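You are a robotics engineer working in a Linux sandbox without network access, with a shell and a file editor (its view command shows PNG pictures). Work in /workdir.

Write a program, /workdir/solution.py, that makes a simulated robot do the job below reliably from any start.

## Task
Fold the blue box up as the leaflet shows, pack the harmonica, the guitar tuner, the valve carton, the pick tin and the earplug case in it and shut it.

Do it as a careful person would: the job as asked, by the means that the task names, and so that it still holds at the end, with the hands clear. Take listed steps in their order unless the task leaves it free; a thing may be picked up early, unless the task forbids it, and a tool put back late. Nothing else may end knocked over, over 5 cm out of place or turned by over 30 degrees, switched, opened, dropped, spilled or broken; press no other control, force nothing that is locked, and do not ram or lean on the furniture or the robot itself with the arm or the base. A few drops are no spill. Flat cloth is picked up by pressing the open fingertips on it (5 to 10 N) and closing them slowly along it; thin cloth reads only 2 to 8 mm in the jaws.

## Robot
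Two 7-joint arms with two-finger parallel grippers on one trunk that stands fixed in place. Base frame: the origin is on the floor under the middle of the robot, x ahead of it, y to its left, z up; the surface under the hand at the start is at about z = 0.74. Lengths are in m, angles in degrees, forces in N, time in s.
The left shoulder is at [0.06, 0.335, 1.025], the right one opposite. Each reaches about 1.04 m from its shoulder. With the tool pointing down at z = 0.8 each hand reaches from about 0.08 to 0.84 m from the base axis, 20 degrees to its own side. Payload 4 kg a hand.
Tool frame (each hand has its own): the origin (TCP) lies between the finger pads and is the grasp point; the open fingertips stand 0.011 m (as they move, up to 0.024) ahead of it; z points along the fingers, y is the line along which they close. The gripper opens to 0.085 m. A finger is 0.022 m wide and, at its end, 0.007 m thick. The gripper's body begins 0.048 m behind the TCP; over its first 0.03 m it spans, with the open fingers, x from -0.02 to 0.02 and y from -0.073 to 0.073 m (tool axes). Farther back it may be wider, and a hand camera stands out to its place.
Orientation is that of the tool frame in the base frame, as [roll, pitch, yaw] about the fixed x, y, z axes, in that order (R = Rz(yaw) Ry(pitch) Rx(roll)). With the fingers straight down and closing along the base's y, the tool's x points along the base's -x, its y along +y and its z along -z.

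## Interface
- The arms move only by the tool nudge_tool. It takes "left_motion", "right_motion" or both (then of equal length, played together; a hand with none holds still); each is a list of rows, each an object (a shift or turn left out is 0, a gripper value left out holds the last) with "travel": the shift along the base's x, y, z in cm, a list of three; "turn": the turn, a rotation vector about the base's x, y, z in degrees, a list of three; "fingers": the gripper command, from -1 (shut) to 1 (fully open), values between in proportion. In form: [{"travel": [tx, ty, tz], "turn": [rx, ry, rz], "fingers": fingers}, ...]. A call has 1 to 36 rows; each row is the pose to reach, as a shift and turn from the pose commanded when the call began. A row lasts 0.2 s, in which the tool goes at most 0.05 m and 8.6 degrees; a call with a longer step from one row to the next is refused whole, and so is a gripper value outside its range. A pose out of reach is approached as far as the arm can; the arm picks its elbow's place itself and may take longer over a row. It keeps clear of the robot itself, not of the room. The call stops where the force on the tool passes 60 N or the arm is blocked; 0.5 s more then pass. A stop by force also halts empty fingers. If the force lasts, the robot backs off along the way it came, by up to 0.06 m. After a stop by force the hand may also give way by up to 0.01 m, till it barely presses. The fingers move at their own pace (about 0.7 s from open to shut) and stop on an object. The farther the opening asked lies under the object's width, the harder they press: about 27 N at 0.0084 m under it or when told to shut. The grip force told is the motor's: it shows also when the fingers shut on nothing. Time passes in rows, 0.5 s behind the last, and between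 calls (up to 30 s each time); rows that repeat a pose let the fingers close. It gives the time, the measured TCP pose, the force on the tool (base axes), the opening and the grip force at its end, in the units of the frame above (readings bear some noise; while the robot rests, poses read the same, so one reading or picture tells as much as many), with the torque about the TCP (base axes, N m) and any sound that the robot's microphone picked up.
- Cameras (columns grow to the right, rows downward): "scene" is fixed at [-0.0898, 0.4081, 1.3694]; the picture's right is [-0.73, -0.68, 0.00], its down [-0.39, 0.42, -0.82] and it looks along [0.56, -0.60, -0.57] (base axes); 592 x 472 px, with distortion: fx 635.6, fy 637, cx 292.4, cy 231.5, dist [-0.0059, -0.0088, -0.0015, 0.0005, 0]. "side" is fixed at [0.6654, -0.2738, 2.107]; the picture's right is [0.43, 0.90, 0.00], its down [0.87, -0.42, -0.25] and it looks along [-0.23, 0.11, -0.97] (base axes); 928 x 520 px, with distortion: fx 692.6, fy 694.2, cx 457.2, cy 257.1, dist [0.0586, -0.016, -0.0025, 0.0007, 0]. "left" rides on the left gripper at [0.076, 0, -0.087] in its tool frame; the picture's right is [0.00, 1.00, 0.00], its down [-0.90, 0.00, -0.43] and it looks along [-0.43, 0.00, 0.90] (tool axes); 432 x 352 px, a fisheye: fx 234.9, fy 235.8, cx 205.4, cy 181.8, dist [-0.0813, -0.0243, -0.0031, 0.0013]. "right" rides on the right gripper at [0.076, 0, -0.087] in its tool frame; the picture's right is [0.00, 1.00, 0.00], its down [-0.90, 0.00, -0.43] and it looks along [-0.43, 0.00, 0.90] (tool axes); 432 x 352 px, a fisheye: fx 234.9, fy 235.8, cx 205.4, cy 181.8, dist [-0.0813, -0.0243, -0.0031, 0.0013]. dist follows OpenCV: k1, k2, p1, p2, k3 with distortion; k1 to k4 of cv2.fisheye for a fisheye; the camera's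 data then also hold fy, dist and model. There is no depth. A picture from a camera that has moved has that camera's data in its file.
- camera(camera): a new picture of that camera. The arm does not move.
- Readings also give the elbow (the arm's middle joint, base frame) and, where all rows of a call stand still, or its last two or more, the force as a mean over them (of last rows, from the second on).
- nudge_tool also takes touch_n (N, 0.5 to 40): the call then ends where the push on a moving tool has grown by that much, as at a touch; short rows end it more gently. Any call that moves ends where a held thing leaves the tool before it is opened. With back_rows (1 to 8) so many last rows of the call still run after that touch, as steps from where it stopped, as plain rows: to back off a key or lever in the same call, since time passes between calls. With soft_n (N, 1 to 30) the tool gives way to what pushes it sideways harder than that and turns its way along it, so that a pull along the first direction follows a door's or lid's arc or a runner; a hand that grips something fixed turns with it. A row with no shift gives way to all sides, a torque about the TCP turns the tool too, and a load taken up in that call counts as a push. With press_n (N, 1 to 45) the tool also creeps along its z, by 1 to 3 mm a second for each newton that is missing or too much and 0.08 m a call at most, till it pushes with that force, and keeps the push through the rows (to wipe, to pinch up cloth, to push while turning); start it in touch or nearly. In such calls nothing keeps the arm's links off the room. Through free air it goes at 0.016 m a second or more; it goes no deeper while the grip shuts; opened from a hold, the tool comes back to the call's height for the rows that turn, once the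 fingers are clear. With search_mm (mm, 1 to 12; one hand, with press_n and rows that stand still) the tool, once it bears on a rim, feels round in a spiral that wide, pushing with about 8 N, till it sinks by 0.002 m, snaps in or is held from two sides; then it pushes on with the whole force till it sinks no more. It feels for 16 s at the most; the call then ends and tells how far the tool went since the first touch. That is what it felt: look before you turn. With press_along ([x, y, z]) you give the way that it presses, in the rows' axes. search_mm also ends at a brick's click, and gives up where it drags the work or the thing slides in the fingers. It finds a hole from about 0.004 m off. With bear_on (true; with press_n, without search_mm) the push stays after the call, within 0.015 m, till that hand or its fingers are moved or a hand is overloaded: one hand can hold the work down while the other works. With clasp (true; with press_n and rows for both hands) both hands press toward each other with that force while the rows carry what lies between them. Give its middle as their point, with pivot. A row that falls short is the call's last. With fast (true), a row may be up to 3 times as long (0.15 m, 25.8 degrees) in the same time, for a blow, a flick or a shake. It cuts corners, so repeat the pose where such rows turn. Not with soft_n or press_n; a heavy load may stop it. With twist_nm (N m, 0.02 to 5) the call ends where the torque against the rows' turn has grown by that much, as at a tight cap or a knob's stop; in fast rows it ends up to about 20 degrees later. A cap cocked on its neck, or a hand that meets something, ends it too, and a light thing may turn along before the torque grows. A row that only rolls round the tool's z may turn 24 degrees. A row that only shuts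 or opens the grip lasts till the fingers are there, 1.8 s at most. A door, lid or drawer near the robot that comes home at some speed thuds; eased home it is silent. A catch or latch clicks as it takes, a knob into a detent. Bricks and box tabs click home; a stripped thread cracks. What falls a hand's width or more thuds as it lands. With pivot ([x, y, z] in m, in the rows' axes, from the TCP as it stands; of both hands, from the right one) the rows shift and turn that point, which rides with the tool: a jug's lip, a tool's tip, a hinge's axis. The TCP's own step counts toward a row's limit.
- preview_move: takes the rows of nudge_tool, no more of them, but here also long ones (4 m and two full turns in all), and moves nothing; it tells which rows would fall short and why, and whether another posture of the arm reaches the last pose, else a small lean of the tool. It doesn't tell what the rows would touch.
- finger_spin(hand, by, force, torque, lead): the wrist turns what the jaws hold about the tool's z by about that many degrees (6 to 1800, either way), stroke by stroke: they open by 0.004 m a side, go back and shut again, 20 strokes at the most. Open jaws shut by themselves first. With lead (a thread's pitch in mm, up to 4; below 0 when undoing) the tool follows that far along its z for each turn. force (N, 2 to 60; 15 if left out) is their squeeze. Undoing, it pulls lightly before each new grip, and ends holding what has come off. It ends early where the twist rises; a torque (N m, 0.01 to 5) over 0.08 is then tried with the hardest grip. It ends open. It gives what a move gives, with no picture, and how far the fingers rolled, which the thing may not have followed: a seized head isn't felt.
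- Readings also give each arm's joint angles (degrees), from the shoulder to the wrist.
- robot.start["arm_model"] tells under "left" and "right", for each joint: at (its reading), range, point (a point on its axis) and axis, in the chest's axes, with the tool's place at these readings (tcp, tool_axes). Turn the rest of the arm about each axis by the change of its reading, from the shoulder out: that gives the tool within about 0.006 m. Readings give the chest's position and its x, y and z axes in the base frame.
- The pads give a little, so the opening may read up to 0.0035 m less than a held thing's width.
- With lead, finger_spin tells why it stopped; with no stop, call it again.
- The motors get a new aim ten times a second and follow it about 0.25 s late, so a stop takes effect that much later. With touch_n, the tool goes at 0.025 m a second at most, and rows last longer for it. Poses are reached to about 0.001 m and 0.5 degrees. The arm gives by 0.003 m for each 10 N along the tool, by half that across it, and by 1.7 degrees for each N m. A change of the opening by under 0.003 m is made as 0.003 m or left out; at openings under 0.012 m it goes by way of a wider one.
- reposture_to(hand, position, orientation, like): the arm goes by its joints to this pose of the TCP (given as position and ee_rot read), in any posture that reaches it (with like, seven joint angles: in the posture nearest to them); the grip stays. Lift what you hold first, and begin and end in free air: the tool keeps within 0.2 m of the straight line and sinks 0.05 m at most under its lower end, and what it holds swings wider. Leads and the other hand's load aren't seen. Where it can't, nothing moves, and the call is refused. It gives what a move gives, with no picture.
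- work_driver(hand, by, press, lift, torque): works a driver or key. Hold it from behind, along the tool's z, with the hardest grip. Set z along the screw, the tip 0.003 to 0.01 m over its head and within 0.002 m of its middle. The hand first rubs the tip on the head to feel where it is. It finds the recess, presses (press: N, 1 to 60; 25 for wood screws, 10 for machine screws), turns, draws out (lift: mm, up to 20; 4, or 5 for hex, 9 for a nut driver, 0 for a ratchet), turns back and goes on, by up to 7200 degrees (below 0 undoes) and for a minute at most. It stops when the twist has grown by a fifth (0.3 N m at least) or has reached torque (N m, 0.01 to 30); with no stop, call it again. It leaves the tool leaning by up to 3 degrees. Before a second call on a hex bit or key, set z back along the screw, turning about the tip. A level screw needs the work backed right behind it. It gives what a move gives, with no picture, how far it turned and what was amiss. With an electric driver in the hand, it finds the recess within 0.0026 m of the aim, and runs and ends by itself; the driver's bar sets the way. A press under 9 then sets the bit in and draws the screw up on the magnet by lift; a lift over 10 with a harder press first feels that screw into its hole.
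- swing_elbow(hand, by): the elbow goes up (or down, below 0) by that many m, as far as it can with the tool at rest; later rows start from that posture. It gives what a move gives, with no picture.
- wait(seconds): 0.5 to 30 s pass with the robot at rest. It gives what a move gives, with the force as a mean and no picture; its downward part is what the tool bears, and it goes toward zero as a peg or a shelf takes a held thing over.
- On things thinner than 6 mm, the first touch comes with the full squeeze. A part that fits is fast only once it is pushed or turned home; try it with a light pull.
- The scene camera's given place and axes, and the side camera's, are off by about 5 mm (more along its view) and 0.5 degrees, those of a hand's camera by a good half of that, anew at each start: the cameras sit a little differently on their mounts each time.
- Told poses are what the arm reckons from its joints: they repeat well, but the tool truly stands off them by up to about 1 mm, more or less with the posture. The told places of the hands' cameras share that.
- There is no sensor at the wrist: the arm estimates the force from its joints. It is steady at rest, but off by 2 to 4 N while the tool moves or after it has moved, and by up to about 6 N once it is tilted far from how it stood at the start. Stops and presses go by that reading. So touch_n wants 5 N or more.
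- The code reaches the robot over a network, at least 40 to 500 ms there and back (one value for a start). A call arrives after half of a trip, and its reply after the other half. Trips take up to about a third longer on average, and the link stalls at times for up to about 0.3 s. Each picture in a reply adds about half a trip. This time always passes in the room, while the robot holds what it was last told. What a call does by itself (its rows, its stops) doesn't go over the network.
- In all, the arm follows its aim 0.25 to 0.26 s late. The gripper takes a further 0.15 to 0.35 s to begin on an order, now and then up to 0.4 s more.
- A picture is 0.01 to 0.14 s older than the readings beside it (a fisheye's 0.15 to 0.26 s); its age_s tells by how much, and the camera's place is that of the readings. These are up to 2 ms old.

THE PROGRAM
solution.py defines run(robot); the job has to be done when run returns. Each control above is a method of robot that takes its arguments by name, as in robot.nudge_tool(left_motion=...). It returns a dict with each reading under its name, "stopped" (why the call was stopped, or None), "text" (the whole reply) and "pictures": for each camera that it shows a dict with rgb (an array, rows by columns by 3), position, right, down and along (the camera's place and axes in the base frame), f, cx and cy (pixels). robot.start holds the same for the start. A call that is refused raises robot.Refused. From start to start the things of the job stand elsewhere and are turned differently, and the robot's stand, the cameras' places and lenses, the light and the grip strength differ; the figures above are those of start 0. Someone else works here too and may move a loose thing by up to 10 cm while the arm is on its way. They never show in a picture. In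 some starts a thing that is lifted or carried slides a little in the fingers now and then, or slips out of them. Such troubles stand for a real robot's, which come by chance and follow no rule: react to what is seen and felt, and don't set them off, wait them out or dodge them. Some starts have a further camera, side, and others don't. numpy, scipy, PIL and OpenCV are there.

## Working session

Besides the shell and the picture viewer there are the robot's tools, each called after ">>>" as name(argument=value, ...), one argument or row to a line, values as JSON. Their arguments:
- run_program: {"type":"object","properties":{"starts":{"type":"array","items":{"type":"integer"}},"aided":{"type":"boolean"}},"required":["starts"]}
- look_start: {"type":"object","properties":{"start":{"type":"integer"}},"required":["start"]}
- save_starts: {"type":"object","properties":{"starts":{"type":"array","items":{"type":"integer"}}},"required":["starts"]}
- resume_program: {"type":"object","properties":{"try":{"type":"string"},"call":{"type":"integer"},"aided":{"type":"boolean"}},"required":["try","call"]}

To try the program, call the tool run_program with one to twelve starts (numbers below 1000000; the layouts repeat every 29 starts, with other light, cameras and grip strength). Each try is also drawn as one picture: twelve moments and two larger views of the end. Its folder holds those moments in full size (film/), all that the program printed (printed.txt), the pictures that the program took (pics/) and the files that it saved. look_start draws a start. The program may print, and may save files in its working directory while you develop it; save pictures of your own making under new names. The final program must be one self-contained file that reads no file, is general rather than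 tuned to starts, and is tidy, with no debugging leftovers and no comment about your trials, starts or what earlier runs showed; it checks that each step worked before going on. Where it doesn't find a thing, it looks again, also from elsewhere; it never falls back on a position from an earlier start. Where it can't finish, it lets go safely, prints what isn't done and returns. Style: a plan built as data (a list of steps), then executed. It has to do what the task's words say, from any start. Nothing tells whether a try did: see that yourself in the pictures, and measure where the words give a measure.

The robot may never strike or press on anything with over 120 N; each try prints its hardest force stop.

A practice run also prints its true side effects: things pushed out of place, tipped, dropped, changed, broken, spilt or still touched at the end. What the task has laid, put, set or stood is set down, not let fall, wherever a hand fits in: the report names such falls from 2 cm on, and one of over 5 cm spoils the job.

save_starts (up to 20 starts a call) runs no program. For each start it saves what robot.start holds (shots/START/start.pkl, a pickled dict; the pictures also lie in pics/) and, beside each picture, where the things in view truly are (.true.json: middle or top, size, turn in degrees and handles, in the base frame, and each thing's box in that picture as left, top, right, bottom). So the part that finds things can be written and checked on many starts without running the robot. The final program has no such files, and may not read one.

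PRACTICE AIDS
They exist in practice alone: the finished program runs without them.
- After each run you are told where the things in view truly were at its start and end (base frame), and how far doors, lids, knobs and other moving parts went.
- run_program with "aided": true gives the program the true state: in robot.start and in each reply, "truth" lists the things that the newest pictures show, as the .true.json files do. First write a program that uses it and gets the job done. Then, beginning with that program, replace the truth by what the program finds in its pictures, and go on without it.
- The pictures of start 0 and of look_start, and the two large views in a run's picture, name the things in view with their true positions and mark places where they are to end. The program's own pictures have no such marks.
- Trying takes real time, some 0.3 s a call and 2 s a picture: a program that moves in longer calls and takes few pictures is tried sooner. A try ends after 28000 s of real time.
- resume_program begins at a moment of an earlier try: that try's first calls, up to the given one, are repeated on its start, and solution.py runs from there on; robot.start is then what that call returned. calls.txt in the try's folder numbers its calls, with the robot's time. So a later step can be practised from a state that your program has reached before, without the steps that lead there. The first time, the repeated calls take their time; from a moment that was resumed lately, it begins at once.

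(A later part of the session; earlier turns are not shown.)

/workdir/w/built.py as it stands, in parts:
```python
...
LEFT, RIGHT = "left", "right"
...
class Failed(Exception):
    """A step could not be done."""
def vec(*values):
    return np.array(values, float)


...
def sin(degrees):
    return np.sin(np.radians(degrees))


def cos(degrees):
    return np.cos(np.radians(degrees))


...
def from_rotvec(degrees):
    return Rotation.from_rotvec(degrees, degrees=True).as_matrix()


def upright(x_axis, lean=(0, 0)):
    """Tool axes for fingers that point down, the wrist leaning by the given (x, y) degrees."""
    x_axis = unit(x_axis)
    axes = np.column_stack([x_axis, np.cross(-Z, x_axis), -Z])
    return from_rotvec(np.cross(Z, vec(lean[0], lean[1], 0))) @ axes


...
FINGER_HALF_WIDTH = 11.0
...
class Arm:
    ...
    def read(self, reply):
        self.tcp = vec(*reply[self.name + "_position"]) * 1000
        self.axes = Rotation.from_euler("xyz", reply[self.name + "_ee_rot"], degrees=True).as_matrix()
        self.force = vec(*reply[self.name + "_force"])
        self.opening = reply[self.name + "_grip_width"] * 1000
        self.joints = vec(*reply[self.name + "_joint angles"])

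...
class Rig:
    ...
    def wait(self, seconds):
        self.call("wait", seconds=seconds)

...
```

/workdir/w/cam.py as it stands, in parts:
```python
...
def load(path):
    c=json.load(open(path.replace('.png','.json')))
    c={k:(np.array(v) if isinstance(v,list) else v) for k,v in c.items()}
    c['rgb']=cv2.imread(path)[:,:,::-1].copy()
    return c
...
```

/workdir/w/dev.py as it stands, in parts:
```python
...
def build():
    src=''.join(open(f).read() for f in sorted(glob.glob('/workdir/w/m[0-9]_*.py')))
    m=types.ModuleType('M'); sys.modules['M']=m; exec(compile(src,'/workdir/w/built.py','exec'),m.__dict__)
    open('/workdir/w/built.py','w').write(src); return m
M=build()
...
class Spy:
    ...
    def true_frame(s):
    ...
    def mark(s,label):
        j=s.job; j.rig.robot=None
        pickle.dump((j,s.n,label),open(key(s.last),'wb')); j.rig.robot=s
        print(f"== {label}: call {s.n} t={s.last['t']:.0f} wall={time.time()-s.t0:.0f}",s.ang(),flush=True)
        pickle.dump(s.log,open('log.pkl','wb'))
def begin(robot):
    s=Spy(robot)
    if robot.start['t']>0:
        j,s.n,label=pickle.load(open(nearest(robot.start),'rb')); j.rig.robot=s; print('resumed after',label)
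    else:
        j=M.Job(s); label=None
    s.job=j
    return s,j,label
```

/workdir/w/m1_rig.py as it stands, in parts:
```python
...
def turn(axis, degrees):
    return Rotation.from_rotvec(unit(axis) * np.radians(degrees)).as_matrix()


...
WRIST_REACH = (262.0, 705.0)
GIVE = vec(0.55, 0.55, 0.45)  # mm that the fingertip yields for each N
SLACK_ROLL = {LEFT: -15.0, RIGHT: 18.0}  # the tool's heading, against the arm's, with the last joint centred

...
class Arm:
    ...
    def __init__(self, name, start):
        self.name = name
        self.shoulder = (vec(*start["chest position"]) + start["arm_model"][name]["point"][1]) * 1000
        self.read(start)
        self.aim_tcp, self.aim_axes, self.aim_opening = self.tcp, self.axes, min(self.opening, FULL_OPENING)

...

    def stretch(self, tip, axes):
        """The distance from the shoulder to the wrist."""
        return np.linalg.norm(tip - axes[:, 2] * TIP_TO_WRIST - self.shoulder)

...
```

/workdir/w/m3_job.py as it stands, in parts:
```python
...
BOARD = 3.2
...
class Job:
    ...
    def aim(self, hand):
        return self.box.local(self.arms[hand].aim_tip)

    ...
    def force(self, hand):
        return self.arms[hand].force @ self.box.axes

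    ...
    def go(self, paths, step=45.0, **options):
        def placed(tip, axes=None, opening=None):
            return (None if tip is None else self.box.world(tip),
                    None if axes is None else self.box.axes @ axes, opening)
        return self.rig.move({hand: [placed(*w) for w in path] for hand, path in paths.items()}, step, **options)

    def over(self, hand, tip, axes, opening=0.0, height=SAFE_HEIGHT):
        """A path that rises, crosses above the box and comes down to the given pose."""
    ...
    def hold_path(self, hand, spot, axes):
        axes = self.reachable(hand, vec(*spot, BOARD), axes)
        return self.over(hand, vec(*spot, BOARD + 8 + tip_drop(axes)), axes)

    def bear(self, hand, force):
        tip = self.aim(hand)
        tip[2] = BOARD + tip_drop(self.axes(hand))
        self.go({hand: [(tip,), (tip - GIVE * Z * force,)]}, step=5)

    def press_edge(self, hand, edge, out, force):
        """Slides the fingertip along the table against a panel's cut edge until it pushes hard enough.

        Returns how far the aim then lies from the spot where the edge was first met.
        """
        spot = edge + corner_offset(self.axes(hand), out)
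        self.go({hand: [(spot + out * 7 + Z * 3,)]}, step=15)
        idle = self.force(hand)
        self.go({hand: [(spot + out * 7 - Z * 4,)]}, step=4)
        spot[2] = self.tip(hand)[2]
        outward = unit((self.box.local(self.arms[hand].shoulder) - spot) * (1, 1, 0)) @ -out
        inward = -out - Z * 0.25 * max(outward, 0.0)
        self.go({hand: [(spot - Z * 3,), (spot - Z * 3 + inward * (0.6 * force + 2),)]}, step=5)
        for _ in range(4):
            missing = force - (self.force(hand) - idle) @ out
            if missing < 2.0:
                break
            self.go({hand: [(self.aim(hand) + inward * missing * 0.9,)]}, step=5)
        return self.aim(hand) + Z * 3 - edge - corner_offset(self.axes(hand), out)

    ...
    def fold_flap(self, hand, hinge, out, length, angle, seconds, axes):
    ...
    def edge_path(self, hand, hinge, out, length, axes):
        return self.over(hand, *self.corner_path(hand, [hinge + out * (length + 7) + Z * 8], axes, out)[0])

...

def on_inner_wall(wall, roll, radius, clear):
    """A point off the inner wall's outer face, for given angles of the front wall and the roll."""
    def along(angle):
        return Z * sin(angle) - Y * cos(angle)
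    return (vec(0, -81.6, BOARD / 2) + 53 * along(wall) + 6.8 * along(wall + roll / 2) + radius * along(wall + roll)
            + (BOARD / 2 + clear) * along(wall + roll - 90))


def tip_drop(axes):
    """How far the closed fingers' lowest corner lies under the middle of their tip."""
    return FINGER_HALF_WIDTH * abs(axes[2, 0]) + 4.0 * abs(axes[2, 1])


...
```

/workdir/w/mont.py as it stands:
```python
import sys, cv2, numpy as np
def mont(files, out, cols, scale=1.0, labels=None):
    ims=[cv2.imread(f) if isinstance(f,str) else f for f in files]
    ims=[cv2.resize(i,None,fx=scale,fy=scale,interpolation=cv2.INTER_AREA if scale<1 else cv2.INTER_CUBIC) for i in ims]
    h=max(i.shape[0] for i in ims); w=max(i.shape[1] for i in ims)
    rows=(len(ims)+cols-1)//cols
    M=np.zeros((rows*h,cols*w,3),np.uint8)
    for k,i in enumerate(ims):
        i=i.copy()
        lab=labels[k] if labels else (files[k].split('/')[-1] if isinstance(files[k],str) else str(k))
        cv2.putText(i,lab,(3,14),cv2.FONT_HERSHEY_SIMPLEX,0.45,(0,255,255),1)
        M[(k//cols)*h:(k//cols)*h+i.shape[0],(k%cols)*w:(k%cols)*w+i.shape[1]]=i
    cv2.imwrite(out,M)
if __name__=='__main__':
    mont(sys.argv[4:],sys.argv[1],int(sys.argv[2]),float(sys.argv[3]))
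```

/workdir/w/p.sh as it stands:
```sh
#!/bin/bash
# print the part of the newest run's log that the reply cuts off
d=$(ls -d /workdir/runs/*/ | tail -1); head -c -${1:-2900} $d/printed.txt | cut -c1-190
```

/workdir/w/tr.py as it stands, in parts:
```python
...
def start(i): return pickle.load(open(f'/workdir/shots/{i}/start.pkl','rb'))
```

```bash
cd /workdir; python3 - <<'E'
p='w/m3_job.py'; s=open(p).read()
old=s[s.index("    def bear(self"):s.index("    def press_edge")]
new='''    def bear(self, hand, force, height=BOARD):
        """Presses the fingertips down on what lies at the given height."""
        idle, tip = self.force(hand)[2], self.aim(hand)
        tip[2] = height + tip_drop(self.axes(hand))
        depth = 0.3 * force
        for _ in range(5):
            self.go({hand: [(tip - Z * depth,)]}, step=6)
            felt = self.force(hand)[2] - idle
            if felt > 0.9 * force:
                return
            depth += (force - felt) * np.clip(depth / max(felt, 1.0), 0.3, 1.2) * 0.9
        raise Failed("nothing bears the hand")

'''
s=s.replace(old,new)
s=s.replace('''

def on_inner_wall''','''
    def lift_lid(self, hand, angle, seconds):
        def pose(back, flap, radius):
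            return on_lid(back, 0, LID, 0) + radius * toward(back + flap), upright(-X, (0, 90 - back - flap))
        self.go({hand: self.over(hand, *pose(0, 98, 62), opening=30.0, height=90) + [pose(0, 98, 20)]})
        self.go({hand: [(None, None, 0.0)]})
        self.go({hand: [pose(a, np.interp(a, (0, angle), (98, 92)), 20) for a in np.linspace(0, angle, 9)[1:]]}, step=15)
        self.rig.wait(seconds)
        self.go({hand: [pose(a, 98, 20) for a in np.linspace(angle, angle / 2, 4)[1:]]}, step=15)
        self.go({hand: [(None, None, 30.0)]})
        self.go({hand: [pose(angle / 2, 98, 65)]})

    def lid_pose(self, back, lid, radius, clear=0.0):
        axes = upright(-Y, (0, np.interp(back + lid, (20, 90, 180), (50, 30, 5))))
        normal = toward(back + lid - 90)
        return on_lid(back, lid, radius, BOARD / 2 + clear + FINGER_HALF_WIDTH * abs(axes[:, 0] @ normal)), axes


LID = 153.2


def toward(angle):
    return Y * cos(angle) + Z * sin(angle)


def on_lid(back, lid, radius, off):
    """A point off the lid's middle plane, for given angles of the back wall and the lid."""
    return vec(0, 81.6, BOARD / 2) + 53.2 * toward(back) + radius * toward(back + lid) + off * toward(back + lid - 90)


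def on_inner_wall''')
open(p,'w').write(s)
E
cat > solution.py <<'E'
import sys; sys.path.insert(0,'/workdir/w')
from dev import *
globals().update({k:v for k,v in M.__dict__.items() if not k.startswith('__')})
def run(robot):
    s,j,label=begin(robot); s.skip=('ear','side','front wall','inner','wall top')
    def look(): s.camera(camera='side'); j.box=s.true_frame()
    look(); s.verbose=False
    for hinge,out,hold,ang,ax in ((vec(92,226,0),X,(-25,195),164,upright(-X,(2,0))),(vec(-92,226,0),-X,(25,195),164,upright(-X,(-2,0)))):
        s.verbose=False
        j.go({RIGHT:j.edge_path(RIGHT,hinge,out,45,ax)})
        j.go({LEFT:j.hold_path(LEFT,hold,upright(-X,(0,-28)))})
        s.verbose=True; j.bear(LEFT,38)
        j.fold_flap(RIGHT,hinge,out,44.5,ang,25,ax); 
        s.verbose=False
        j.go({LEFT:[(j.tip(LEFT)+Z*20,),(j.tip(LEFT)+vec(0,-60,110),)]})
        look(); s.mark('wing')
    j.go({LEFT:j.hold_path(LEFT,(-20,0),upright(-X,(0,-22)))}); j.bear(LEFT,20); s.verbose=True
    j.lift_lid(RIGHT,42,8); look(); s.mark('lifted')
    s.camera(camera='scene')
E
```

```text
(no output)
```

>>> resume_program(
  try="028_start1",
  call=191,
  aided=true,
)

```text
start 1: the program crashed; ended at 506 s after 8 calls; force stops 2, the hardest at 64 N; side effects: spares box lid is still touched; picture: runs/029_start1/film.png
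truly, at the start (base frame, m): blue box middle [0.434, -0.176, 0.741], turned -176.0 degrees; harmonica middle [0.406, 0.305, 0.749], turned 7.0 degrees; blue box inside top [0.434, -0.178, 0.743], turned -176.0 degrees; guitar tuner middle [0.484, 0.14, 0.748], turned -130.0 degrees; valve carton middle [0.27, 0.057, 0.752], turned -149.0 degrees; pick tin middle [0.391, 0.123, 0.749], turned -12.0 degrees; earplug case middle [0.267, 0.257, 0.749], turned -154.0 degrees; orange t-shirt middle [0.615, 0.445, 0.778], its own corners (two of the hem, then the upper outer ends) [[0.603, 0.426, 0.745], [0.612, 0.477, 0.746], [0.585, 0.533, 0.745], [0.676, 0.395, 0.745]], the middle of its top edge [0.608, 0.47, 0.813], 18% lying open; card tray middle [0.615, 0.455, 0.762], turned -90.0 degrees; blue box front wall middle [0.426, -0.068, 0.741], turned to -0.0 degrees (shut 90.0, open 0.0); blue box wall top middle [0.424, -0.038, 0.741], turned to -0.0 degrees (shut 90.0, open 0.0); folded orange t-shirt middle [0.363, 0.49, 0.771], turned -89.0 degrees; blue box inner wall middle [0.422, -0.009, 0.741], turned to -0.0 degrees (shut 90.0, open 0.0); blue box left front ear middle [0.549, -0.06, 0.741], turned to -0.0 degrees (shut 90.0, open 0.0); blue box left side middle [0.557, -0.167, 0.741], turned to 0.0 degrees (shut 90.0, open 0.0); folded orange t-shirt middle [0.373, 0.495, 0.75], turned -91.0 degrees
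truly, at the end (base frame, m): blue box middle [0.458, -0.203, 0.742], turned -178.0 degrees; harmonica middle [0.406, 0.305, 0.749], turned 7.0 degrees; blue box inside top [0.459, -0.205, 0.743], turned -178.0 degrees; guitar tuner middle [0.484, 0.14, 0.748], turned -130.0 degrees; valve carton middle [0.27, 0.057, 0.752], turned -149.0 degrees; pick tin middle [0.391, 0.123, 0.749], turned -12.0 degrees; earplug case middle [0.267, 0.257, 0.749], turned -154.0 degrees; blue box lid middle [0.468, -0.414, 0.741], turned to 0.0 degrees (shut 90.0, open 0.0); blue box right lid wing middle [0.355, -0.422, 0.742], turned to 0.8 degrees (shut 90.0, open 0.0); blue box back wall middle [0.463, -0.311, 0.742], turned to -0.0 degrees (shut 90.0, open 0.0); blue box left lid wing middle [0.58, -0.412, 0.742], turned to 0.8 degrees (shut 90.0, open 0.0); blue box lid flap middle [0.471, -0.485, 0.763], turned to 103.6 degrees (shut 90.0, open 0.0); blue box left back ear middle [0.529, -0.279, 0.768], turned to 87.4 degrees (shut 90.0, open 0.0); blue box right back ear middle [0.394, -0.285, 0.768], turned to 88.7 degrees (shut 90.0, open 0.0); blue box left side middle [0.555, -0.199, 0.768], turned to 89.4 degrees (shut 90.0, open 0.0); blue box right side middle [0.362, -0.207, 0.768], turned to 89.4 degrees (shut 90.0, open 0.0)
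truly, parts that move: blue box front wall turns from 90 (shut) to 0 (open) degrees: -0 at the start, -0 to 89.5 on the way, 89.5 at the end; blue box wall top turns from 90 (shut) to 0 (open) degrees: -0 at the start, -0 to 91.2 on the way, 91.2 at the end; blue box inner wall turns from 90 (shut) to 0 (open) degrees: -0 at the start, -0 to 88.1 on the way, 88.1 at the end; blue box left front ear turns from 90 (shut) to 0 (open) degrees: -0 at the start, -0 to -0 on the way, -0 at the end; blue box left side turns from 90 (shut) to 0 (open) degrees: 0 at the start, 0 to 89.5 on the way, 89.4 at the end; blue box right front ear turns from 90 (shut) to 0 (open) degrees: 89.6 at the start, 89.6 to 89.6 on the way, 89.6 at the end; blue box right side turns from 90 (shut) to 0 (open) degrees: 89.5 at the start, 89.4 to 89.5 on the way, 89.4 at the end; blue box right back ear turns from 90 (shut) to 0 (open) degrees: 88.8 at the start, 88.7 to 88.8 on the way, 88.7 at the end
resumed after wing
195  L[-25.9 197.6   2.7] F[ 2 -2 11] box[-0.2  1.4]0 lf=104 rlw=1
196  L[-28.  201.9   2.2] F[ 5 -8 30] box[-3.   5.5]0 lf=104 rlw=1
197  L[-28.6 203.5   3.7] F[ 1 -1  3] box[-3.9  6.6]0 lf=104 rlw=1 stops so far: 1 stopped in row 2 (left hand): the arm was blocked (hand on something outside); the commanded pose is now the m
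198  L[-31.  210.3   5.4] F[1 2 5] w4.8 box[-6.7 11.7]-1 llw=1 lf=104 rlw=1 stops so far: 2, the hardest at 63 N stopped in row 11 (left hand): the force on the tool passed its limit at 63 N (the readings are from after the
199  L[-33.8 212.8   4.2] F[1 0 4] box[-8.4 17.8]-1 llw=1 lf=104 rlw=1 stops so far: 3, the hardest at 64 N stopped in row 12 (left hand): the force on the tool passed its limit at 64 N (the readings are from after the
Traceback (most recent call last):
  File "solution.py", line 12, in run
    s.verbose=True; j.bear(LEFT,38)
                    ~~~~~~^^^^^^^^^
  File "/workdir/w/built.py", line 292, in bear
    raise Failed("nothing bears the hand")
M.Failed: nothing bears the hand
```

```bash
cd /workdir; cat > w/fitk.py <<'E'
import pickle,glob,numpy as np,sys
sys.path.insert(0,'w')
from scipy.spatial.transform import Rotation as R
from scipy.optimize import nnls, least_squares
np.set_printoptions(precision=2,suppress=True,linewidth=200)
st=pickle.load(open('shots/1/start.pkl','rb'))
print({k:np.array(v) for k,v in st['arm_model']['left'].items()})
def jac(h,q):
    m=st['arm_model'][h]; P=np.array(m['point'],float).copy(); A=np.array(m['axis'],float).copy(); t=np.array(m['tcp'],float)
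    for i in range(7):
        r=R.from_rotvec(A[i]*np.radians(q[i]-m['at'][i])).as_matrix()
        t=P[i]+r@(t-P[i]); P[i+1:]=P[i]+(P[i+1:]-P[i])@r.T; A[i+1:]=A[i+1:]@r.T
    return P,A,t
rows=[]
for f in sorted(glob.glob('runs/*/log.pkl')):
    L=pickle.load(open(f,'rb'))
    try:
        for a,b in zip(L[:-1],L[1:]):
            if b[0]!='nudge_tool' or b[2]['stopped']: continue
            for h in ('left','right'):
                o=a[2]; aim=b[3][h][0]   # aims are logged before they are updated
                if a[2]['stopped']: continue
                F=np.array(o[h+'_force']); d=np.array(o[h+'_position'])*1000-aim
                if np.linalg.norm(F)>9:
                    P,A,t=jac(h,o[h+'_joint angles']); ax=R.from_euler('xyz',o[h+'_ee_rot'],degrees=True).as_matrix()
                    J=np.cross(A,t-P).T; tau=J.T@F+A@np.array(o[h+'_ft_torque'])
                    rows.append((f[5:8],h,F,d,J,tau,J.T@F))
    except Exception as e: print(f,e)
print(len(rows))
A=np.concatenate([r[4]*r[6] for r in rows]); b=np.concatenate([r[3] for r in rows])
k=least_squares(lambda k:A@k-b,np.ones(7),loss='soft_l1',bounds=(0,1e3)).x
print(k); e=(A@k-b).reshape(-1,3); print(np.median(abs(e),0),np.percentile(abs(e),90,0), np.median(abs(b.reshape(-1,3)),0))
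for r,x in list(zip(rows,e))[::25]: print(r[0],r[1],r[2],r[3],x)
E
python3 w/fitk.py
```

```text
{'at': array([  15.42,   26.24,   32.78,   80.67,  -14.23,   77.21, -162.41]), 'range': array([[-175.,  175.],
       [-126.,  126.],
       [-175.,  175.],
       [   2.,  145.],
       [-175.,  175.],
       [-117.,  117.],
       [-175.,  175.]]), 'point': array([[ 0.06,  0.33, -0.13],
       [ 0.06,  0.34,  0.  ],
       [ 0.15,  0.32,  0.19],
       [ 0.24,  0.29,  0.38],
       [ 0.44,  0.34,  0.33],
       [ 0.54,  0.37,  0.3 ],
       [ 0.54,  0.37,  0.14]]), 'axis': array([[ 0.  ,  0.  , -1.  ],
       [ 0.27,  0.96,  0.  ],
       [ 0.43, -0.12,  0.9 ],
       [-0.24,  0.94,  0.24],
       [ 0.93,  0.3 , -0.22],
       [-0.31,  0.95, -0.  ],
       [ 0.  , -0.  , -1.  ]]), 'slides': array([False, False, False, False, False, False, False]), 'tcp': array([ 0.54,  0.37, -0.  ]), 'tool_axes': array([[-1., -0.,  0.],
       [-0.,  1., -0.],
       [ 0., -0., -1.]])}
485
[   1.59    2.19    0.27    0.      4.65    4.66 1000.  ]
[0.86 0.97 4.35] [3.99 3.08 7.65] [ 1.61  1.05 15.  ]
013 right [ 2.5  9.4 18.6] [ 4.94  5.8  10.28] [-1.7   0.   -5.13]
014 right [12.8 -1.  -0.4] [ 6.83 -2.56  2.87] [0.32 0.2  0.53]
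016 left [-7.7 -1.5  5.2] [-7.07 -1.93  2.6 ] [ 1.11 -1.42 -0.59]
016 right [ 2.3  2.  23.7] [ 7.06  0.5  12.95] [-3.14  0.79 -4.79]
016 left [-4.5  4.3 19.8] [ 1.51 -1.56 12.75] [ 3.15 -2.36  0.14]
016 left [-3.5  3.2 19. ] [ 2.01 -2.46 12.65] [ 3.01 -1.67  0.38]
018 right [-7.5 -2.4 35.6] [-0.24 -0.1  15.7 ] [ 0.09  0.86 -5.03]
018 left [-10.1   4.2  25.7] [-3.3  -3.55 14.8 ] [ 5.51 -3.17 -0.  ]
019 right [-5.  -4.2 37.4] [ 1.96 -2.24 15.75] [ 0.36  1.06 -7.75]
021 right [-8.9 -1.4 33.8] [-0.15 -0.08 15.3 ] [-1.27  1.54 -5.41]
021 left [-7.6  4.7 24.1] [-0.96 -2.7  15.  ] [ 4.42 -3.13 -0.87]
021 left [-3.6 13.9 11.4] [ 0.86 11.17  2.6 ] [ 0.49 -3.33  0.15]
021 right [-4.7 -0.3 38.1] [ 1.57 -0.15 15.75] [ 0.2   0.47 -7.55]
022 right [-4.8 -0.2 38.1] [ 1.47 -0.05 15.55] [ 0.18  0.43 -7.41]
023 left [-3.7  8.9  1.9] [-0.06  4.01  0.59] [-0.14 -2.83 -0.86]
024 left [-0.9  9.6  1.4] [ 0.02  6.49 -0.8 ] [ 0.71 -0.17 -0.06]
024 left [ 0.  -0.5 12.1] [ 0.99 -3.42  9.57] [ 0.94  0.26 -0.83]
026 right [-3.  -1.4 36.5] [ 2.67 -0.95 15.65] [ 0.15  0.52 -7.58]
028 left [ 2.9 -0.4 11.5] [ 6.53 -2.96 15.13] [ 0.78 -2.16  3.52]
028 right [ -0.2 -11.9   3.7] [  0.26 -10.05   4.23] [ 1.08  2.54 -1.65]
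```

```bash
cd /workdir; python3 - <<'E'
s=open('w/fitk.py').read()
s=s.replace("print({k:np.array(v) for k,v in st['arm_model']['left'].items()})","")
s=s.replace("rows.append((f[5:8],h,F,d,J,tau,J.T@F))","rows.append((f[5:8],h,F,d,J,tau,J.T@F,ax[:,2]))")
s=s.replace("A=np.concatenate([r[4]*r[6] for r in rows])","A=np.concatenate([np.column_stack([(r[4]*r[6])[:,:4].sum(1),(r[4]*r[6])[:,4:].sum(1),r[2],r[7]*(r[7]@r[2])]) for r in rows])").replace("np.ones(7)","np.ones(4)")
open('w/fitk2.py','w').write(s)
E
python3 w/fitk2.py
```

```text
485
[1.07 1.5  0.11 0.2 ]
[0.46 0.25 0.34] [1.28 1.09 1.31] [ 1.61  1.05 15.  ]
013 right [ 2.5  9.4 18.6] [ 4.94  5.8  10.28] [-1.27  0.06 -0.85]
014 right [12.8 -1.  -0.4] [ 6.83 -2.56  2.87] [ 0.37  0.38 -0.57]
016 left [-7.7 -1.5  5.2] [-7.07 -1.93  2.6 ] [ 1.01 -0.92  0.75]
016 right [ 2.3  2.  23.7] [ 7.06  0.5  12.95] [-2.03  0.51 -1.31]
016 left [-4.5  4.3 19.8] [ 1.51 -1.56 12.75] [-0.54 -0.05  0.41]
016 left [-3.5  3.2 19. ] [ 2.01 -2.46 12.65] [-0.47  0.37  0.4 ]
018 right [-7.5 -2.4 35.6] [-0.24 -0.1  15.7 ] [ 0.8  -0.31 -0.15]
018 left [-10.1   4.2  25.7] [-3.3  -3.55 14.8 ] [0.08 0.02 1.04]
019 right [-5.  -4.2 37.4] [ 1.96 -2.24 15.75] [-0.31  0.   -0.25]
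021 right [-8.9 -1.4 33.8] [-0.15 -0.08 15.3 ] [-0.77  0.46 -0.9 ]
021 left [-7.6  4.7 24.1] [-0.96 -2.7  15.  ] [-0.41  0.13 -0.07]
021 left [-3.6 13.9 11.4] [ 0.86 11.17  2.6 ] [-0.8  -3.45  1.24]
021 right [-4.7 -0.3 38.1] [ 1.57 -0.15 15.75] [-0.17  0.04  0.04]
022 right [-4.8 -0.2 38.1] [ 1.47 -0.05 15.55] [-0.19 -0.    0.18]
023 left [-3.7  8.9  1.9] [-0.06  4.01  0.59] [-1.56  0.07 -0.7 ]
024 left [-0.9  9.6  1.4] [ 0.02  6.49 -0.8 ] [ 0.39 -0.19 -0.2 ]
024 left [ 0.  -0.5 12.1] [ 0.99 -3.42  9.57] [ 1.07  0.58 -0.65]
026 right [-3.  -1.4 36.5] [ 2.67 -0.95 15.65] [-0.1   0.02 -0.3 ]
028 left [ 2.9 -0.4 11.5] [ 6.53 -2.96 15.13] [-1.19  0.04 -0.76]
028 right [ -0.2 -11.9   3.7] [  0.26 -10.05   4.23] [ 0.64  1.58 -0.99]
```

```bash
cd /workdir; python3 - <<'E'
p='w/m1_rig.py'; s=open(p).read()
s=s.replace('''        self.shoulder = (vec(*start["chest position"]) + start["arm_model"][name]["point"][1]) * 1000
''','''        self.model = start["arm_model"][name]
        self.shoulder = (vec(*start["chest position"]) + self.model["point"][1]) * 1000
''')
s=s.replace('''    def stretch(self''','''    def give(self, force):
        """How far the fingertip yields to a force on it, in the arm's present posture."""
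        points, axes = np.vstack([self.model["point"], self.model["tcp"]]), np.array(self.model["axis"], float)
        for k, angle in enumerate(self.joints - self.model["at"]):
            spin = turn(axes[k], angle)
            points[k + 1:] = points[k] + (points[k + 1:] - points[k]) @ spin.T
            axes[k + 1:] = axes[k + 1:] @ spin.T
        levers, along = np.cross(axes, points[-1] - points[:-1]), self.axes[:, 2]
        return levers.T @ (JOINT_GIVE * (levers @ force)) + 0.11 * force + 0.2 * along * (along @ force)

    def stretch(self''')
s=s.replace('''GIVE = vec(0.55, 0.55, 0.45)  # mm that the fingertip yields for each N
''','''JOINT_GIVE = vec(1.07, 1.07, 1.07, 1.07, 1.5, 1.5, 1.5)  # mrad for each N m
''')
open(p,'w').write(s)
p='w/m3_job.py'; s=open(p).read()
old=s[s.index("    def bear(self"):s.index("    def press_edge")]
new='''    def give(self, hand, force):
        return self.arms[hand].give(self.box.axes @ force) @ self.box.axes

    def bear(self, hand, force, height=BOARD):
        """Presses the fingertips down on what lies at the given height."""
        idle, tip = self.force(hand)[2], self.aim(hand)
        tip[2] = height + tip_drop(self.axes(hand))
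        give = self.give(hand, Z)
        force = min(force, 29.0 / np.linalg.norm(give))
        self.go({hand: [(tip,), (tip - give * force,)]}, step=6)
        if self.force(hand)[2] - idle < 0.6 * force:
            raise Failed("nothing bears the hand")

'''
s=s.replace(old,new)
open(p,'w').write(s)
p='w/dev.py'; s=open(p).read()
s=s.replace("print('resumed after',label)","print('resumed after',label)\n        st=pickle.load(open('/workdir/shots/1/start.pkl','rb'))\n        for h,a in j.arms.items():\n            if not hasattr(a,'model'): a.model=st['arm_model'][h]")
open(p,'w').write(s)
E
```

```text
(no output)
```

>>> resume_program(
  try="028_start1",
  call=191,
  aided=true,
)

```text
start 1: the program ran to its end; ended at 621 s after 48 calls; force stops 0; side effects: spares box is still touched; spares box roll is still touched; picture: runs/030_start1/film.png
truly, at the start (base frame, m): blue box middle [0.434, -0.176, 0.741], turned -176.0 degrees; harmonica middle [0.406, 0.305, 0.749], turned 7.0 degrees; blue box inside top [0.434, -0.178, 0.743], turned -176.0 degrees; guitar tuner middle [0.484, 0.14, 0.748], turned -130.0 degrees; valve carton middle [0.27, 0.057, 0.752], turned -149.0 degrees; pick tin middle [0.391, 0.123, 0.749], turned -12.0 degrees; earplug case middle [0.267, 0.257, 0.749], turned -154.0 degrees; orange t-shirt middle [0.615, 0.445, 0.778], its own corners (two of the hem, then the upper outer ends) [[0.603, 0.426, 0.745], [0.612, 0.477, 0.746], [0.585, 0.533, 0.745], [0.676, 0.395, 0.745]], the middle of its top edge [0.608, 0.47, 0.813], 18% lying open; card tray middle [0.615, 0.455, 0.762], turned -90.0 degrees; blue box front wall middle [0.426, -0.068, 0.741], turned to -0.0 degrees (shut 90.0, open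 0.0); blue box wall top middle [0.424, -0.038, 0.741], turned to -0.0 degrees (shut 90.0, open 0.0); folded orange t-shirt middle [0.363, 0.49, 0.771], turned -89.0 degrees; blue box inner wall middle [0.422, -0.009, 0.741], turned to -0.0 degrees (shut 90.0, open 0.0); blue box left front ear middle [0.549, -0.06, 0.741], turned to -0.0 degrees (shut 90.0, open 0.0); blue box left side middle [0.557, -0.167, 0.741], turned to 0.0 degrees (shut 90.0, open 0.0); folded orange t-shirt middle [0.373, 0.495, 0.75], turned -91.0 degrees
truly, at the end (base frame, m): blue box middle [0.448, -0.183, 0.742], turned -178.0 degrees; harmonica middle [0.406, 0.305, 0.749], turned 7.0 degrees; blue box inside top [0.448, -0.185, 0.743], turned -178.0 degrees; guitar tuner middle [0.484, 0.14, 0.748], turned -130.0 degrees; valve carton middle [0.27, 0.057, 0.752], turned -149.0 degrees; pick tin middle [0.391, 0.123, 0.749], turned -12.0 degrees; earplug case middle [0.267, 0.257, 0.749], turned -154.0 degrees; blue box inner wall middle [0.445, -0.109, 0.768], turned to 88.9 degrees (shut 90.0, open 0.0); blue box front wall middle [0.445, -0.102, 0.768], turned to 89.5 degrees (shut 90.0, open 0.0); blue box wall top middle [0.445, -0.105, 0.794], turned to 90.4 degrees (shut 90.0, open 0.0); blue box left side middle [0.545, -0.18, 0.768], turned to 89.3 degrees (shut 90.0, open 0.0); blue box left back ear middle [0.518, -0.26, 0.769], turned to 87.3 degrees (shut 90.0, open 0.0); blue box lid flap middle [0.458, -0.463, 0.792], turned to 96.9 degrees (shut 90.0, open 0.0); blue box right side middle [0.351, -0.187, 0.768], turned to 89.2 degrees (shut 90.0, open 0.0); blue box back wall middle [0.452, -0.291, 0.746], turned to 9.0 degrees (shut 90.0, open 0.0); blue box right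 back ear middle [0.383, -0.265, 0.769], turned to 88.6 degrees (shut 90.0, open 0.0)
truly, parts that move: blue box front wall turns from 90 (shut) to 0 (open) degrees: -0 at the start, -0 to 89.5 on the way, 89.5 at the end; blue box wall top turns from 90 (shut) to 0 (open) degrees: -0 at the start, -0 to 90.4 on the way, 90.4 at the end; blue box inner wall turns from 90 (shut) to 0 (open) degrees: -0 at the start, -0 to 88.9 on the way, 88.9 at the end; blue box left front ear turns from 90 (shut) to 0 (open) degrees: -0 at the start, -0 to -0 on the way, -0 at the end; blue box left side turns from 90 (shut) to 0 (open) degrees: 0 at the start, 0 to 89.4 on the way, 89.3 at the end; blue box lid flap turns from 90 (shut) to 0 (open) degrees: 103.7 at the start, 89.1 to 103.7 on the way, 96.9 at the end; blue box lid turns from 90 (shut) to 0 (open) degrees: 0 at the start, -1.4 to 12.1 on the way, -1.4 at the end; blue box back wall turns from 90 (shut) to 0 (open) degrees: -0 at the start, -0.6 to 32 on the way, 9 at the end
[ 1 -3  2] box[-0.2  0.4]0 lf=104 rlw=1
197  R[154.9 225.7  -0.2] F[ 0 -5  8] box[-0.2  0.4]0 lf=104 rlw=1
198  R[148.2 225.3  -0.4] F[15  1 11] box[-0.2  0.4]0 lf=104
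199  R[139.7 224.8  22.3] F[12  0  0] box[-2.3 -0.5]0 lf=104 rlw=31
200  R[155.6 224.6  23. ] F[ 0 -2 -1] box[-2.3 -0.5]0 lf=104 rlw=10
201  R[154.9 226.    3.7] F[ 0 -3  1] box[-2.3 -0.5]0 lf=104 rlw=10
202  R[155.4 225.5  -0.2] F[ 2 -3  9] box[-2.3 -0.5]0 lf=104 rlw=10
203  R[145.1 225.5  -0.1] F[ 5 -1  8] box[-2.3 -0.5]0 lf=104 rlw=10
204  R[144.9 225.5  -0.1] F[10 -1  8] box[-2.3 -0.5]0 lf=104 rlw=9
205  R[125.8 225.2  30.4] F[ 5 -1  0] box[-2.3 -0.5]0 lf=104 rlw=57
206  R[ 71.1 225.6  11.1] F[ 0 -3  4] box[-2.3 -0.5]0 lf=104 rlw=162
207  box[-2.3 -0.5]0 lf=104 rlw=163
208  R[123.8 225.8  55.4] F[ 0 -3  1] box[-2.3 -0.5]0 lf=104 rlw=98
== wing: call 210 t=542 wall=61 lf=104 rlw=98
213  L[ 24.8 195.3   2.2] F[ 2 -1 24] box[ 0.4 -0.1]0 lf=104 rlw=98
214  R[-154.   225.5    3.6] F[ 0 -4 -1] box[ 0.4 -0.1]0 lf=104 rlw=98
215  R[-154.1  225.5   -0.2] F[ 2 -5  6] box[ 0.4 -0.1]0 lf=104 rlw=98
216  R[-146.   226.1   -0.4] F[-13  -4   2] box[ 1.4 -0.2]-0 lf=104 rlw=98
217  R[-130.   225.9   21.3] F[-1 -2  1] box[1.4 0.8]-0 llw=2 lf=104 rlw=98
218  R[-145.3  225.6   21.5] F[ 0 -2  0] box[1.4 0.8]-0 llw=2 lf=104 rlw=98
219  R[-154.1  225.6    3.9] F[-1 -4 -1] box[1.4 0.8]-0 llw=2 lf=104 rlw=98
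220  R[-153.9  226.1   -0.2] F[ 3 -4  4] box[1.4 0.8]-0 llw=2 lf=104 rlw=98
221  R[-144.7  225.7   -0.4] F[-5 -3  4] box[1.4 0.8]-0 llw=2 lf=104 rlw=98
222  R[-144.7  225.7   -0.5] F[-11  -2   4] box[1.4 0.8]-0 llw=2 lf=104 rlw=98
223  R[-126.6  226.3   34.7] F[-7 -3  4] box[2.4 0.8]-0 llw=53 lf=104 rlw=98
224  R[-71.7 225.5  12.3] F[-1 -5  4] box[2.4 0.8]-0 llw=159 lf=104 rlw=98
225  box[2.4 0.8]-0 llw=161 lf=104 rlw=98
226  R[-122.8  225.7   55.3] F[ 0 -4 -1] box[2.4 0.8]-0 llw=96 lf=104 rlw=98
== wing: call 228 t=595 wall=121 llw=96 lf=104 rlw=98
231  R[  0.2 285.3  21.9] F[ 1 -3  0] w30.0 box[0.3 0.4]-0 llw=96 lf=104 rlw=98
232  R[  0.5 285.   21.2] F[ 1 -3  0] w2.7 box[0.3 0.4]-0 llw=96 lf=98 rlw=98
233  R[  0.6 221.3 154. ] F[ 1 -1  1] w2.7 box[0.3 0.4]-0/tilt1 bw=32 lid=12 lf=89
234  box[0.3 0.4]-0/tilt1 bw=32 lid=12 lf=89
235  R[  0.3 264.2  93.4] F[-1 -5 -2] w2.7 box[ 0.3 -0.6]-0 llw=96 lid=3 lf=97 rlw=98
236  R[  0.3 264.2  94.2] F[-1 -5  0] w30.0 box[ 0.3 -0.6]-0 bw=9 lid=-1 lf=97
237  R[  1.1 242.4 132.9] F[ 0 -3  3] w30.0 box[ 0.3 -0.6]-0 bw=9 lf=97
== lifted: call 238 t=620 wall=156 bw=9 lf=97
```

```bash
cd /workdir; cat > solution.py <<'E'
import sys; sys.path.insert(0,'/workdir/w')
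from dev import *
globals().update({k:v for k,v in M.__dict__.items() if not k.startswith('__')})
def run(robot):
    s,j,label=begin(robot); s.skip=('front ear','side','inner','wall top','front wall')
    def look(): s.camera(camera='side'); j.box=s.true_frame()
    look(); s.verbose=False
    ax=j.lid_pose(5,0,140)[1]
    j.go({RIGHT:j.over(RIGHT,vec(0,315,14),ax)}); s.verbose=True
    j.go({RIGHT:[(vec(0,282,13),)]},step=10)
    for part in ((10,20,30),(45,60),(75,90)):
        j.go({RIGHT:[j.lid_pose(a,min(8,a/3),138) for a in part]},step=15)
    j.go({RIGHT:[j.lid_pose(92,20,135)]},step=15)
    j.rig.wait(20); look()
    j.go({RIGHT:[j.lid_pose(a,0,138) for a in (90,75,60,45,35)]},step=20); look(); s.camera(camera='scene'); s.mark('back')
    j.go({RIGHT:[j.lid_pose(a,8,130) for a in (45,60,75,90)]},step=20)
    j.go({RIGHT:[j.lid_pose(90,a,125) for a in (20,30,42)]},step=15); look()
    j.go({LEFT:[(j.tip(LEFT)+Z*10,),(vec(-20,-40,70),),(vec(-20,-130,90),)]}); look(); s.mark('half')
    for a in (55,65,72,78,84,90):
        j.go({RIGHT:[j.lid_pose(90,a,125)]},step=8)
    look(); s.camera(camera='scene'); j.rig.wait(10); s.mark('down')
    j.go({RIGHT:[(j.tip(RIGHT)+Z*10,)]},step=3);look()
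    j.go({RIGHT:[j.lid_pose(90,a,125) for a in (70,50,30,10)]+[j.lid_pose(a,0,125) for a in (80,60)]},step=20); look(); j.rig.wait(5); s.camera(camera='scene')
E
```

```text
(no output)
```

>>> resume_program(
  try="030_start1",
  call=238,
  aided=true,
)

```text
start 1: the program ran to its end; ended at 702 s after 32 calls; force stops 0; side effects: pressed on left lining with the arm or base; picture: runs/031_start1/film.png
truly, at the start (base frame, m): blue box middle [0.434, -0.176, 0.741], turned -176.0 degrees; harmonica middle [0.406, 0.305, 0.749], turned 7.0 degrees; blue box inside top [0.434, -0.178, 0.743], turned -176.0 degrees; guitar tuner middle [0.484, 0.14, 0.748], turned -130.0 degrees; valve carton middle [0.27, 0.057, 0.752], turned -149.0 degrees; pick tin middle [0.391, 0.123, 0.749], turned -12.0 degrees; earplug case middle [0.267, 0.257, 0.749], turned -154.0 degrees; orange t-shirt middle [0.615, 0.445, 0.778], its own corners (two of the hem, then the upper outer ends) [[0.603, 0.426, 0.745], [0.612, 0.477, 0.746], [0.585, 0.533, 0.745], [0.676, 0.395, 0.745]], the middle of its top edge [0.608, 0.47, 0.813], 18% lying open; card tray middle [0.615, 0.455, 0.762], turned -90.0 degrees; blue box front wall middle [0.426, -0.068, 0.741], turned to -0.0 degrees (shut 90.0, open 0.0); blue box wall top middle [0.424, -0.038, 0.741], turned to -0.0 degrees (shut 90.0, open 0.0); folded orange t-shirt middle [0.363, 0.49, 0.771], turned -89.0 degrees; blue box inner wall middle [0.422, -0.009, 0.741], turned to -0.0 degrees (shut 90.0, open 0.0); blue box left front ear middle [0.549, -0.06, 0.741], turned to -0.0 degrees (shut 90.0, open 0.0); blue box left side middle [0.557, -0.167, 0.741], turned to 0.0 degrees (shut 90.0,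 open 0.0); folded orange t-shirt middle [0.373, 0.495, 0.75], turned -91.0 degrees
truly, at the end (base frame, m): blue box middle [0.447, -0.174, 0.741], turned -178.0 degrees; harmonica middle [0.406, 0.305, 0.749], turned 7.0 degrees; blue box inside top [0.447, -0.175, 0.743], turned -178.0 degrees; guitar tuner middle [0.484, 0.14, 0.748], turned -130.0 degrees; valve carton middle [0.27, 0.057, 0.752], turned -149.0 degrees; pick tin middle [0.391, 0.123, 0.749], turned -12.0 degrees; earplug case middle [0.267, 0.257, 0.749], turned -154.0 degrees; blue box wall top middle [0.444, -0.095, 0.795], turned to 90.1 degrees (shut 90.0, open 0.0); blue box front wall middle [0.444, -0.092, 0.768], turned to 89.5 degrees (shut 90.0, open 0.0); blue box inner wall middle [0.444, -0.099, 0.768], turned to 89.1 degrees (shut 90.0, open 0.0); blue box lid flap middle [0.457, -0.45, 0.795], turned to 103.6 degrees (shut 90.0, open 0.0); blue box lid middle [0.455, -0.383, 0.762], turned to -1.2 degrees (shut 90.0, open 0.0); blue box right lid wing middle [0.365, -0.386, 0.783], turned to 97.8 degrees (shut 90.0, open 0.0); blue box left lid wing middle [0.544, -0.38, 0.783], turned to 96.3 degrees (shut 90.0, open 0.0); blue box left side middle [0.544, -0.17, 0.768], turned to 89.2 degrees (shut 90.0, open 0.0); blue box back wall middle [0.451, -0.281, 0.746], turned to 10.0 degrees (shut 90.0, open 0.0)
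truly, parts that move: blue box front wall turns from 90 (shut) to 0 (open) degrees: -0 at the start, -0 to 89.5 on the way, 89.5 at the end; blue box wall top turns from 90 (shut) to 0 (open) degrees: -0 at the start, -0 to 90.4 on the way, 90.1 at the end; blue box inner wall turns from 90 (shut) to 0 (open) degrees: -0 at the start, -0 to 89.1 on the way, 89.1 at the end; blue box left front ear turns from 90 (shut) to 0 (open) degrees: -0 at the start, -0 to -0 on the way, -0 at the end; blue box left side turns from 90 (shut) to 0 (open) degrees: 0 at the start, 0 to 89.4 on the way, 89.2 at the end; blue box lid flap turns from 90 (shut) to 0 (open) degrees: 103.7 at the start, 89.1 to 103.7 on the way, 103.6 at the end; blue box lid turns from 90 (shut) to 0 (open) degrees: 0 at the start, -1.7 to 12.1 on the way, -1.2 at the end; blue box back wall turns from 90 (shut) to 0 (open) degrees: -0 at the start, -0.6 to 32 on the way, 10 at the end
06 N stops so far: 4
248  R[ -4.  201.1 158.1] F[ 2 -2 -2] box[-0.2  0. ]-0 bw=10 lbe=87 lf=104 rbe=88 the right upper arm leant on something, up to 119 N hardest press of base, trunk or arm so far: 206 N stops so far: 5 stopped in row 12 (right hand): the arm was blocked; the commanded pose is now the measured one
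== back: call 250 t=661 wall=45 bw=10 lbe=87 lf=104 rbe=88
251  R[ -1.2 199.7 144.5] F[ 4 -3 -2] box[-0.2  0.8]-0 bw=10 lbe=87 lf=104 rbe=88 the right upper arm leant on something, up to 63 N hardest press of base, trunk or arm so far: 206 N stops so far: 6 stopped in row 4 (right hand): the arm was blocked (upper arm on something outside); the commanded pose is now
252  R[ -0.5   3.3 152.5] F[ 3 -3 -1] box[-0.2  0.8]-0 bw=10 lbe=87 lid=-1 rbe=88 hardest press of base, trunk or arm so far: 206 N stops so far: 6
254  L[ -20.9 -130.7   90.3] F[1 0 0] box[0.2 0.4]-0 bw=10 lbe=87 lid=-1 rbe=88 hardest press of base, trunk or arm so far: 206 N stops so far: 6
== half: call 255 t=670 wall=55 bw=10 lbe=87 lid=-1 rbe=88
256  R[  0.3 -17.9 130.7] F[ 1 -3 -1] box[0.2 0.4]-0 bw=10 lbe=87 lid=-1 rbe=88 hardest press of base, trunk or arm so far: 206 N stops so far: 6
257  R[ -0.  -30.2 111.5] F[ 0 -1  0] box[0.2 0.4]-0 bw=10 lbe=87 lid=-1 rbe=88 hardest press of base, trunk or arm so far: 206 N stops so far: 6
258  R[ -0.3 -36.3  96.6] F[ 0 -3  0] box[0.2 0.4]-0 bw=10 lbe=87 lid=-1 rbe=88 hardest press of base, trunk or arm so far: 206 N stops so far: 6
259  R[ -0.1 -41.   82.9] F[ 0 -3  0] box[0.2 0.4]-0 bw=10 lbe=87 lid=-1 rbe=88 hardest press of base, trunk or arm so far: 206 N stops so far: 6
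260  R[ -0.9 -42.8  74.3] F[1 1 8] box[0.2 0.4]-0 bw=10 lbe=87 lid=-1 rbe=88 hardest press of base, trunk or arm so far: 206 N stops so far: 6
261  R[ -3.5 -44.8  67.1] F[ 4  3 18] box[0.2 0.4]-0 bw=10 lbe=87 lid=-1 rbe=88 hardest press of base, trunk or arm so far: 206 N stops so far: 6
264  box[0.2 0.4]-0 bw=10 lbe=87 lid=-1 rbe=88 hardest press of base, trunk or arm so far: 206 N stops so far: 6
== down: call 264 t=689 wall=71 bw=10 lbe=87 lid=-1 rbe=88
265  R[ -3.9 -45.3  79.3] F[3 0 3] box[0.2 0.4]-0 bw=10 lbe=87 lid=-1 rbe=88 hardest press of base, trunk or arm so far: 206 N stops so far: 6
267  R[  0.1 181.2 149.4] F[ 2 -2  0] box[0.2 0.4]-0 bw=10 llw=96 lid=-1 lf=104 rlw=98 hardest press of base, trunk or arm so far: 206 N stops so far: 6
269  box[0.1 0.3]-0 bw=10 llw=96 lid=-1 lf=104 rlw=98 hardest press of base, trunk or arm so far: 206 N stops so far: 6
```

```bash
cd /workdir; w/p.sh 3300 | cut -c1-260; python3 - <<'E'
import pickle,numpy as np
np.set_printoptions(precision=2,suppress=True,linewidth=200)
L=pickle.load(open('runs/031_start1/log.pkl','rb'))
for n,kw,o,a in L[:12]: print(n,np.array(o['right_position']),np.array(o['right_elbow']),np.round(o['right_joint angles']))
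E
```

```text
resumed after lifted
240  R[ -0.7 278.5 124.6] F[ 2 -1 -1] box[ 0.7 -2.4]-0 bw=9 lbe=87 lf=97 rbe=89 the right forearm leant on something, up to 61 N hardest press of base, trunk or arm so far: 56 N stops so far
241  R[ -5.4 288.1  65.7] F[ 3 -2 -2] box[ 0.7 -1.4]-0 bw=9 lbe=87 lid=-2 lf=97 the right upper arm leant on something, up to 96 N hardest press of base, trunk or arm so far: 95 N stops so f
242  R[-10.6 269.6  75.1] F[ 2 -2  1] box[  0.4 -10.4]-0 bw=11 lbe=87 lid=-1 lf=102 rbe=88 the right upper arm leant on something, up to 205 N hardest press of base, trunk or arm so far: 206
nudge_tool [ 0.46 -0.47  0.89] [ 0.19 -0.57  1.34] [-61.  41. -40.  96.   2.  60.  91.]
nudge_tool [ 0.46 -0.48  0.83] [ 0.21 -0.58  1.32] [-57.  45. -34.  99.   2.  51.  95.]
nudge_tool [ 0.47 -0.46  0.84] [ 0.21 -0.59  1.32] [-58.  46. -38.  98.   1.  53. 101.]
nudge_tool [ 0.47 -0.43  0.87] [ 0.21 -0.59  1.32] [-59.  46. -42.  97.  -0.  58. 107.]
nudge_tool [ 0.45 -0.27  0.95] [ 0.2  -0.49  1.39] [-47.  31. -51. 104.  -6.  57.  95.]
nudge_tool [ 0.45 -0.23  0.94] [ 0.21 -0.46  1.4 ] [-38.  29. -49. 106.  -3.  53.  88.]
wait [ 0.45 -0.23  0.94] [ 0.21 -0.46  1.4 ] [-39.  29. -49. 106.  -4.  53.  88.]
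nudge_tool [ 0.46 -0.39  0.92] [ 0.2  -0.58  1.33] [-60.  44. -47.  96.  -5.  66. 115.]
nudge_tool [ 0.46 -0.39  0.9 ] [ 0.21 -0.58  1.33] [-58.  44. -42.  97.  -8.  64. 118.]
nudge_tool [ 0.45 -0.18  0.92] [ 0.23 -0.4   1.4 ] [-21.  27. -38. 108.  -2.  46.  80.]
nudge_tool [ 0.45 -0.18  0.92] [ 0.23 -0.4   1.4 ] [-21.  27. -38. 108.  -2.  46.  80.]
nudge_tool [ 0.45 -0.16  0.89] [ 0.25 -0.38  1.4 ] [-12.  28. -35. 109.   2.  43.  72.]
```

View /workdir/runs/031_start1/film.png

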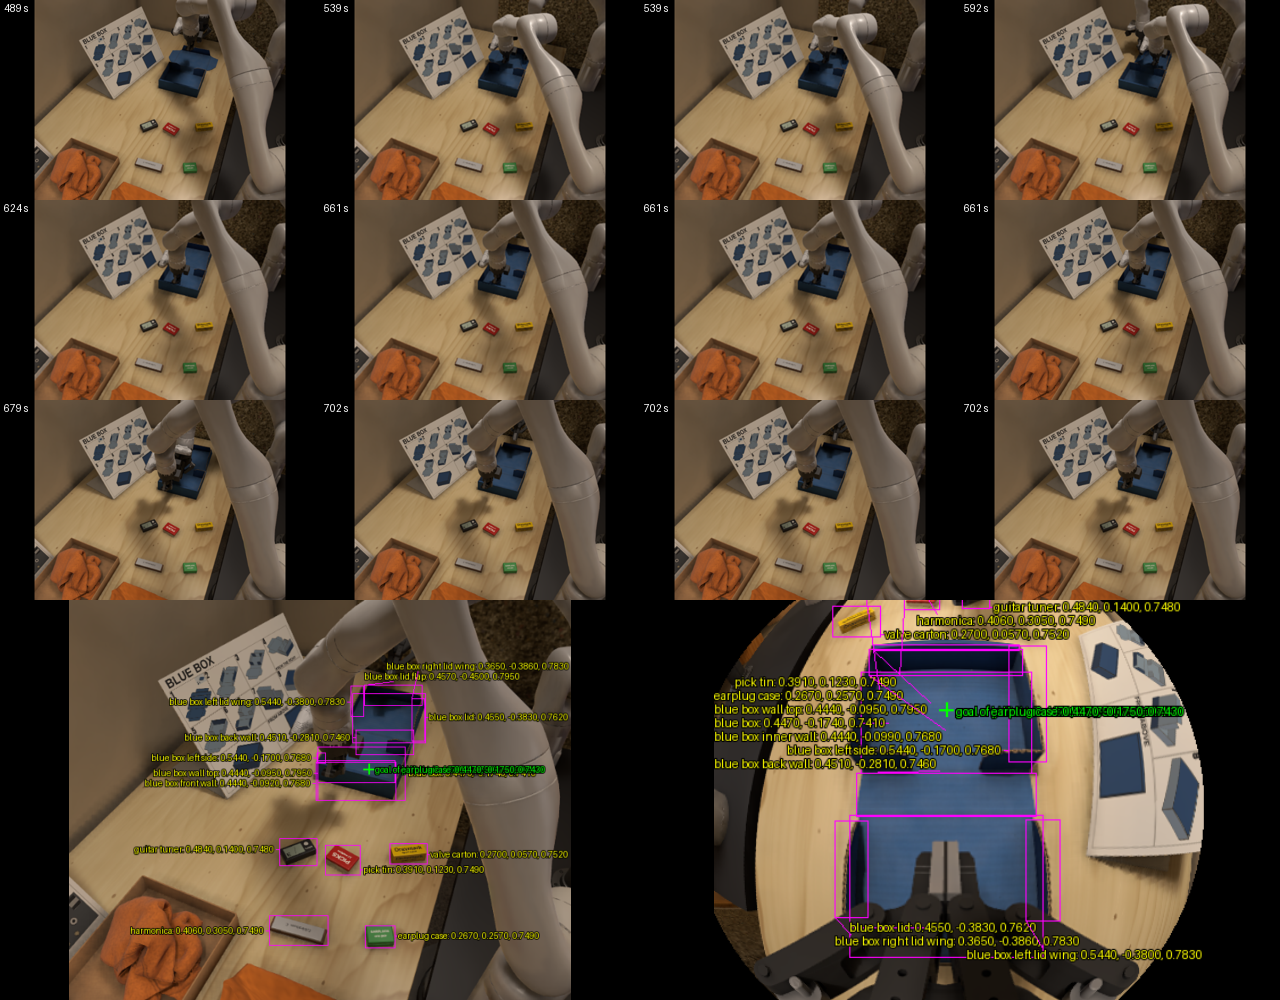

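```bash
cd /workdir; ls shots | wc -l; ls shots/1 shots/1/pics; python3 w/mont.py w/a.png 3 0.55 $(ls shots/*/pics/*side.png | head -9)
```

```text
29
shots/1:
pics
start.pkl

shots/1/pics:
000_left.json
000_left.png
000_left.true.json
000_right.json
000_right.png
000_right.true.json
000_scene.json
000_scene.png
000_scene.true.json
000_side.json
000_side.png
000_side.true.json
```

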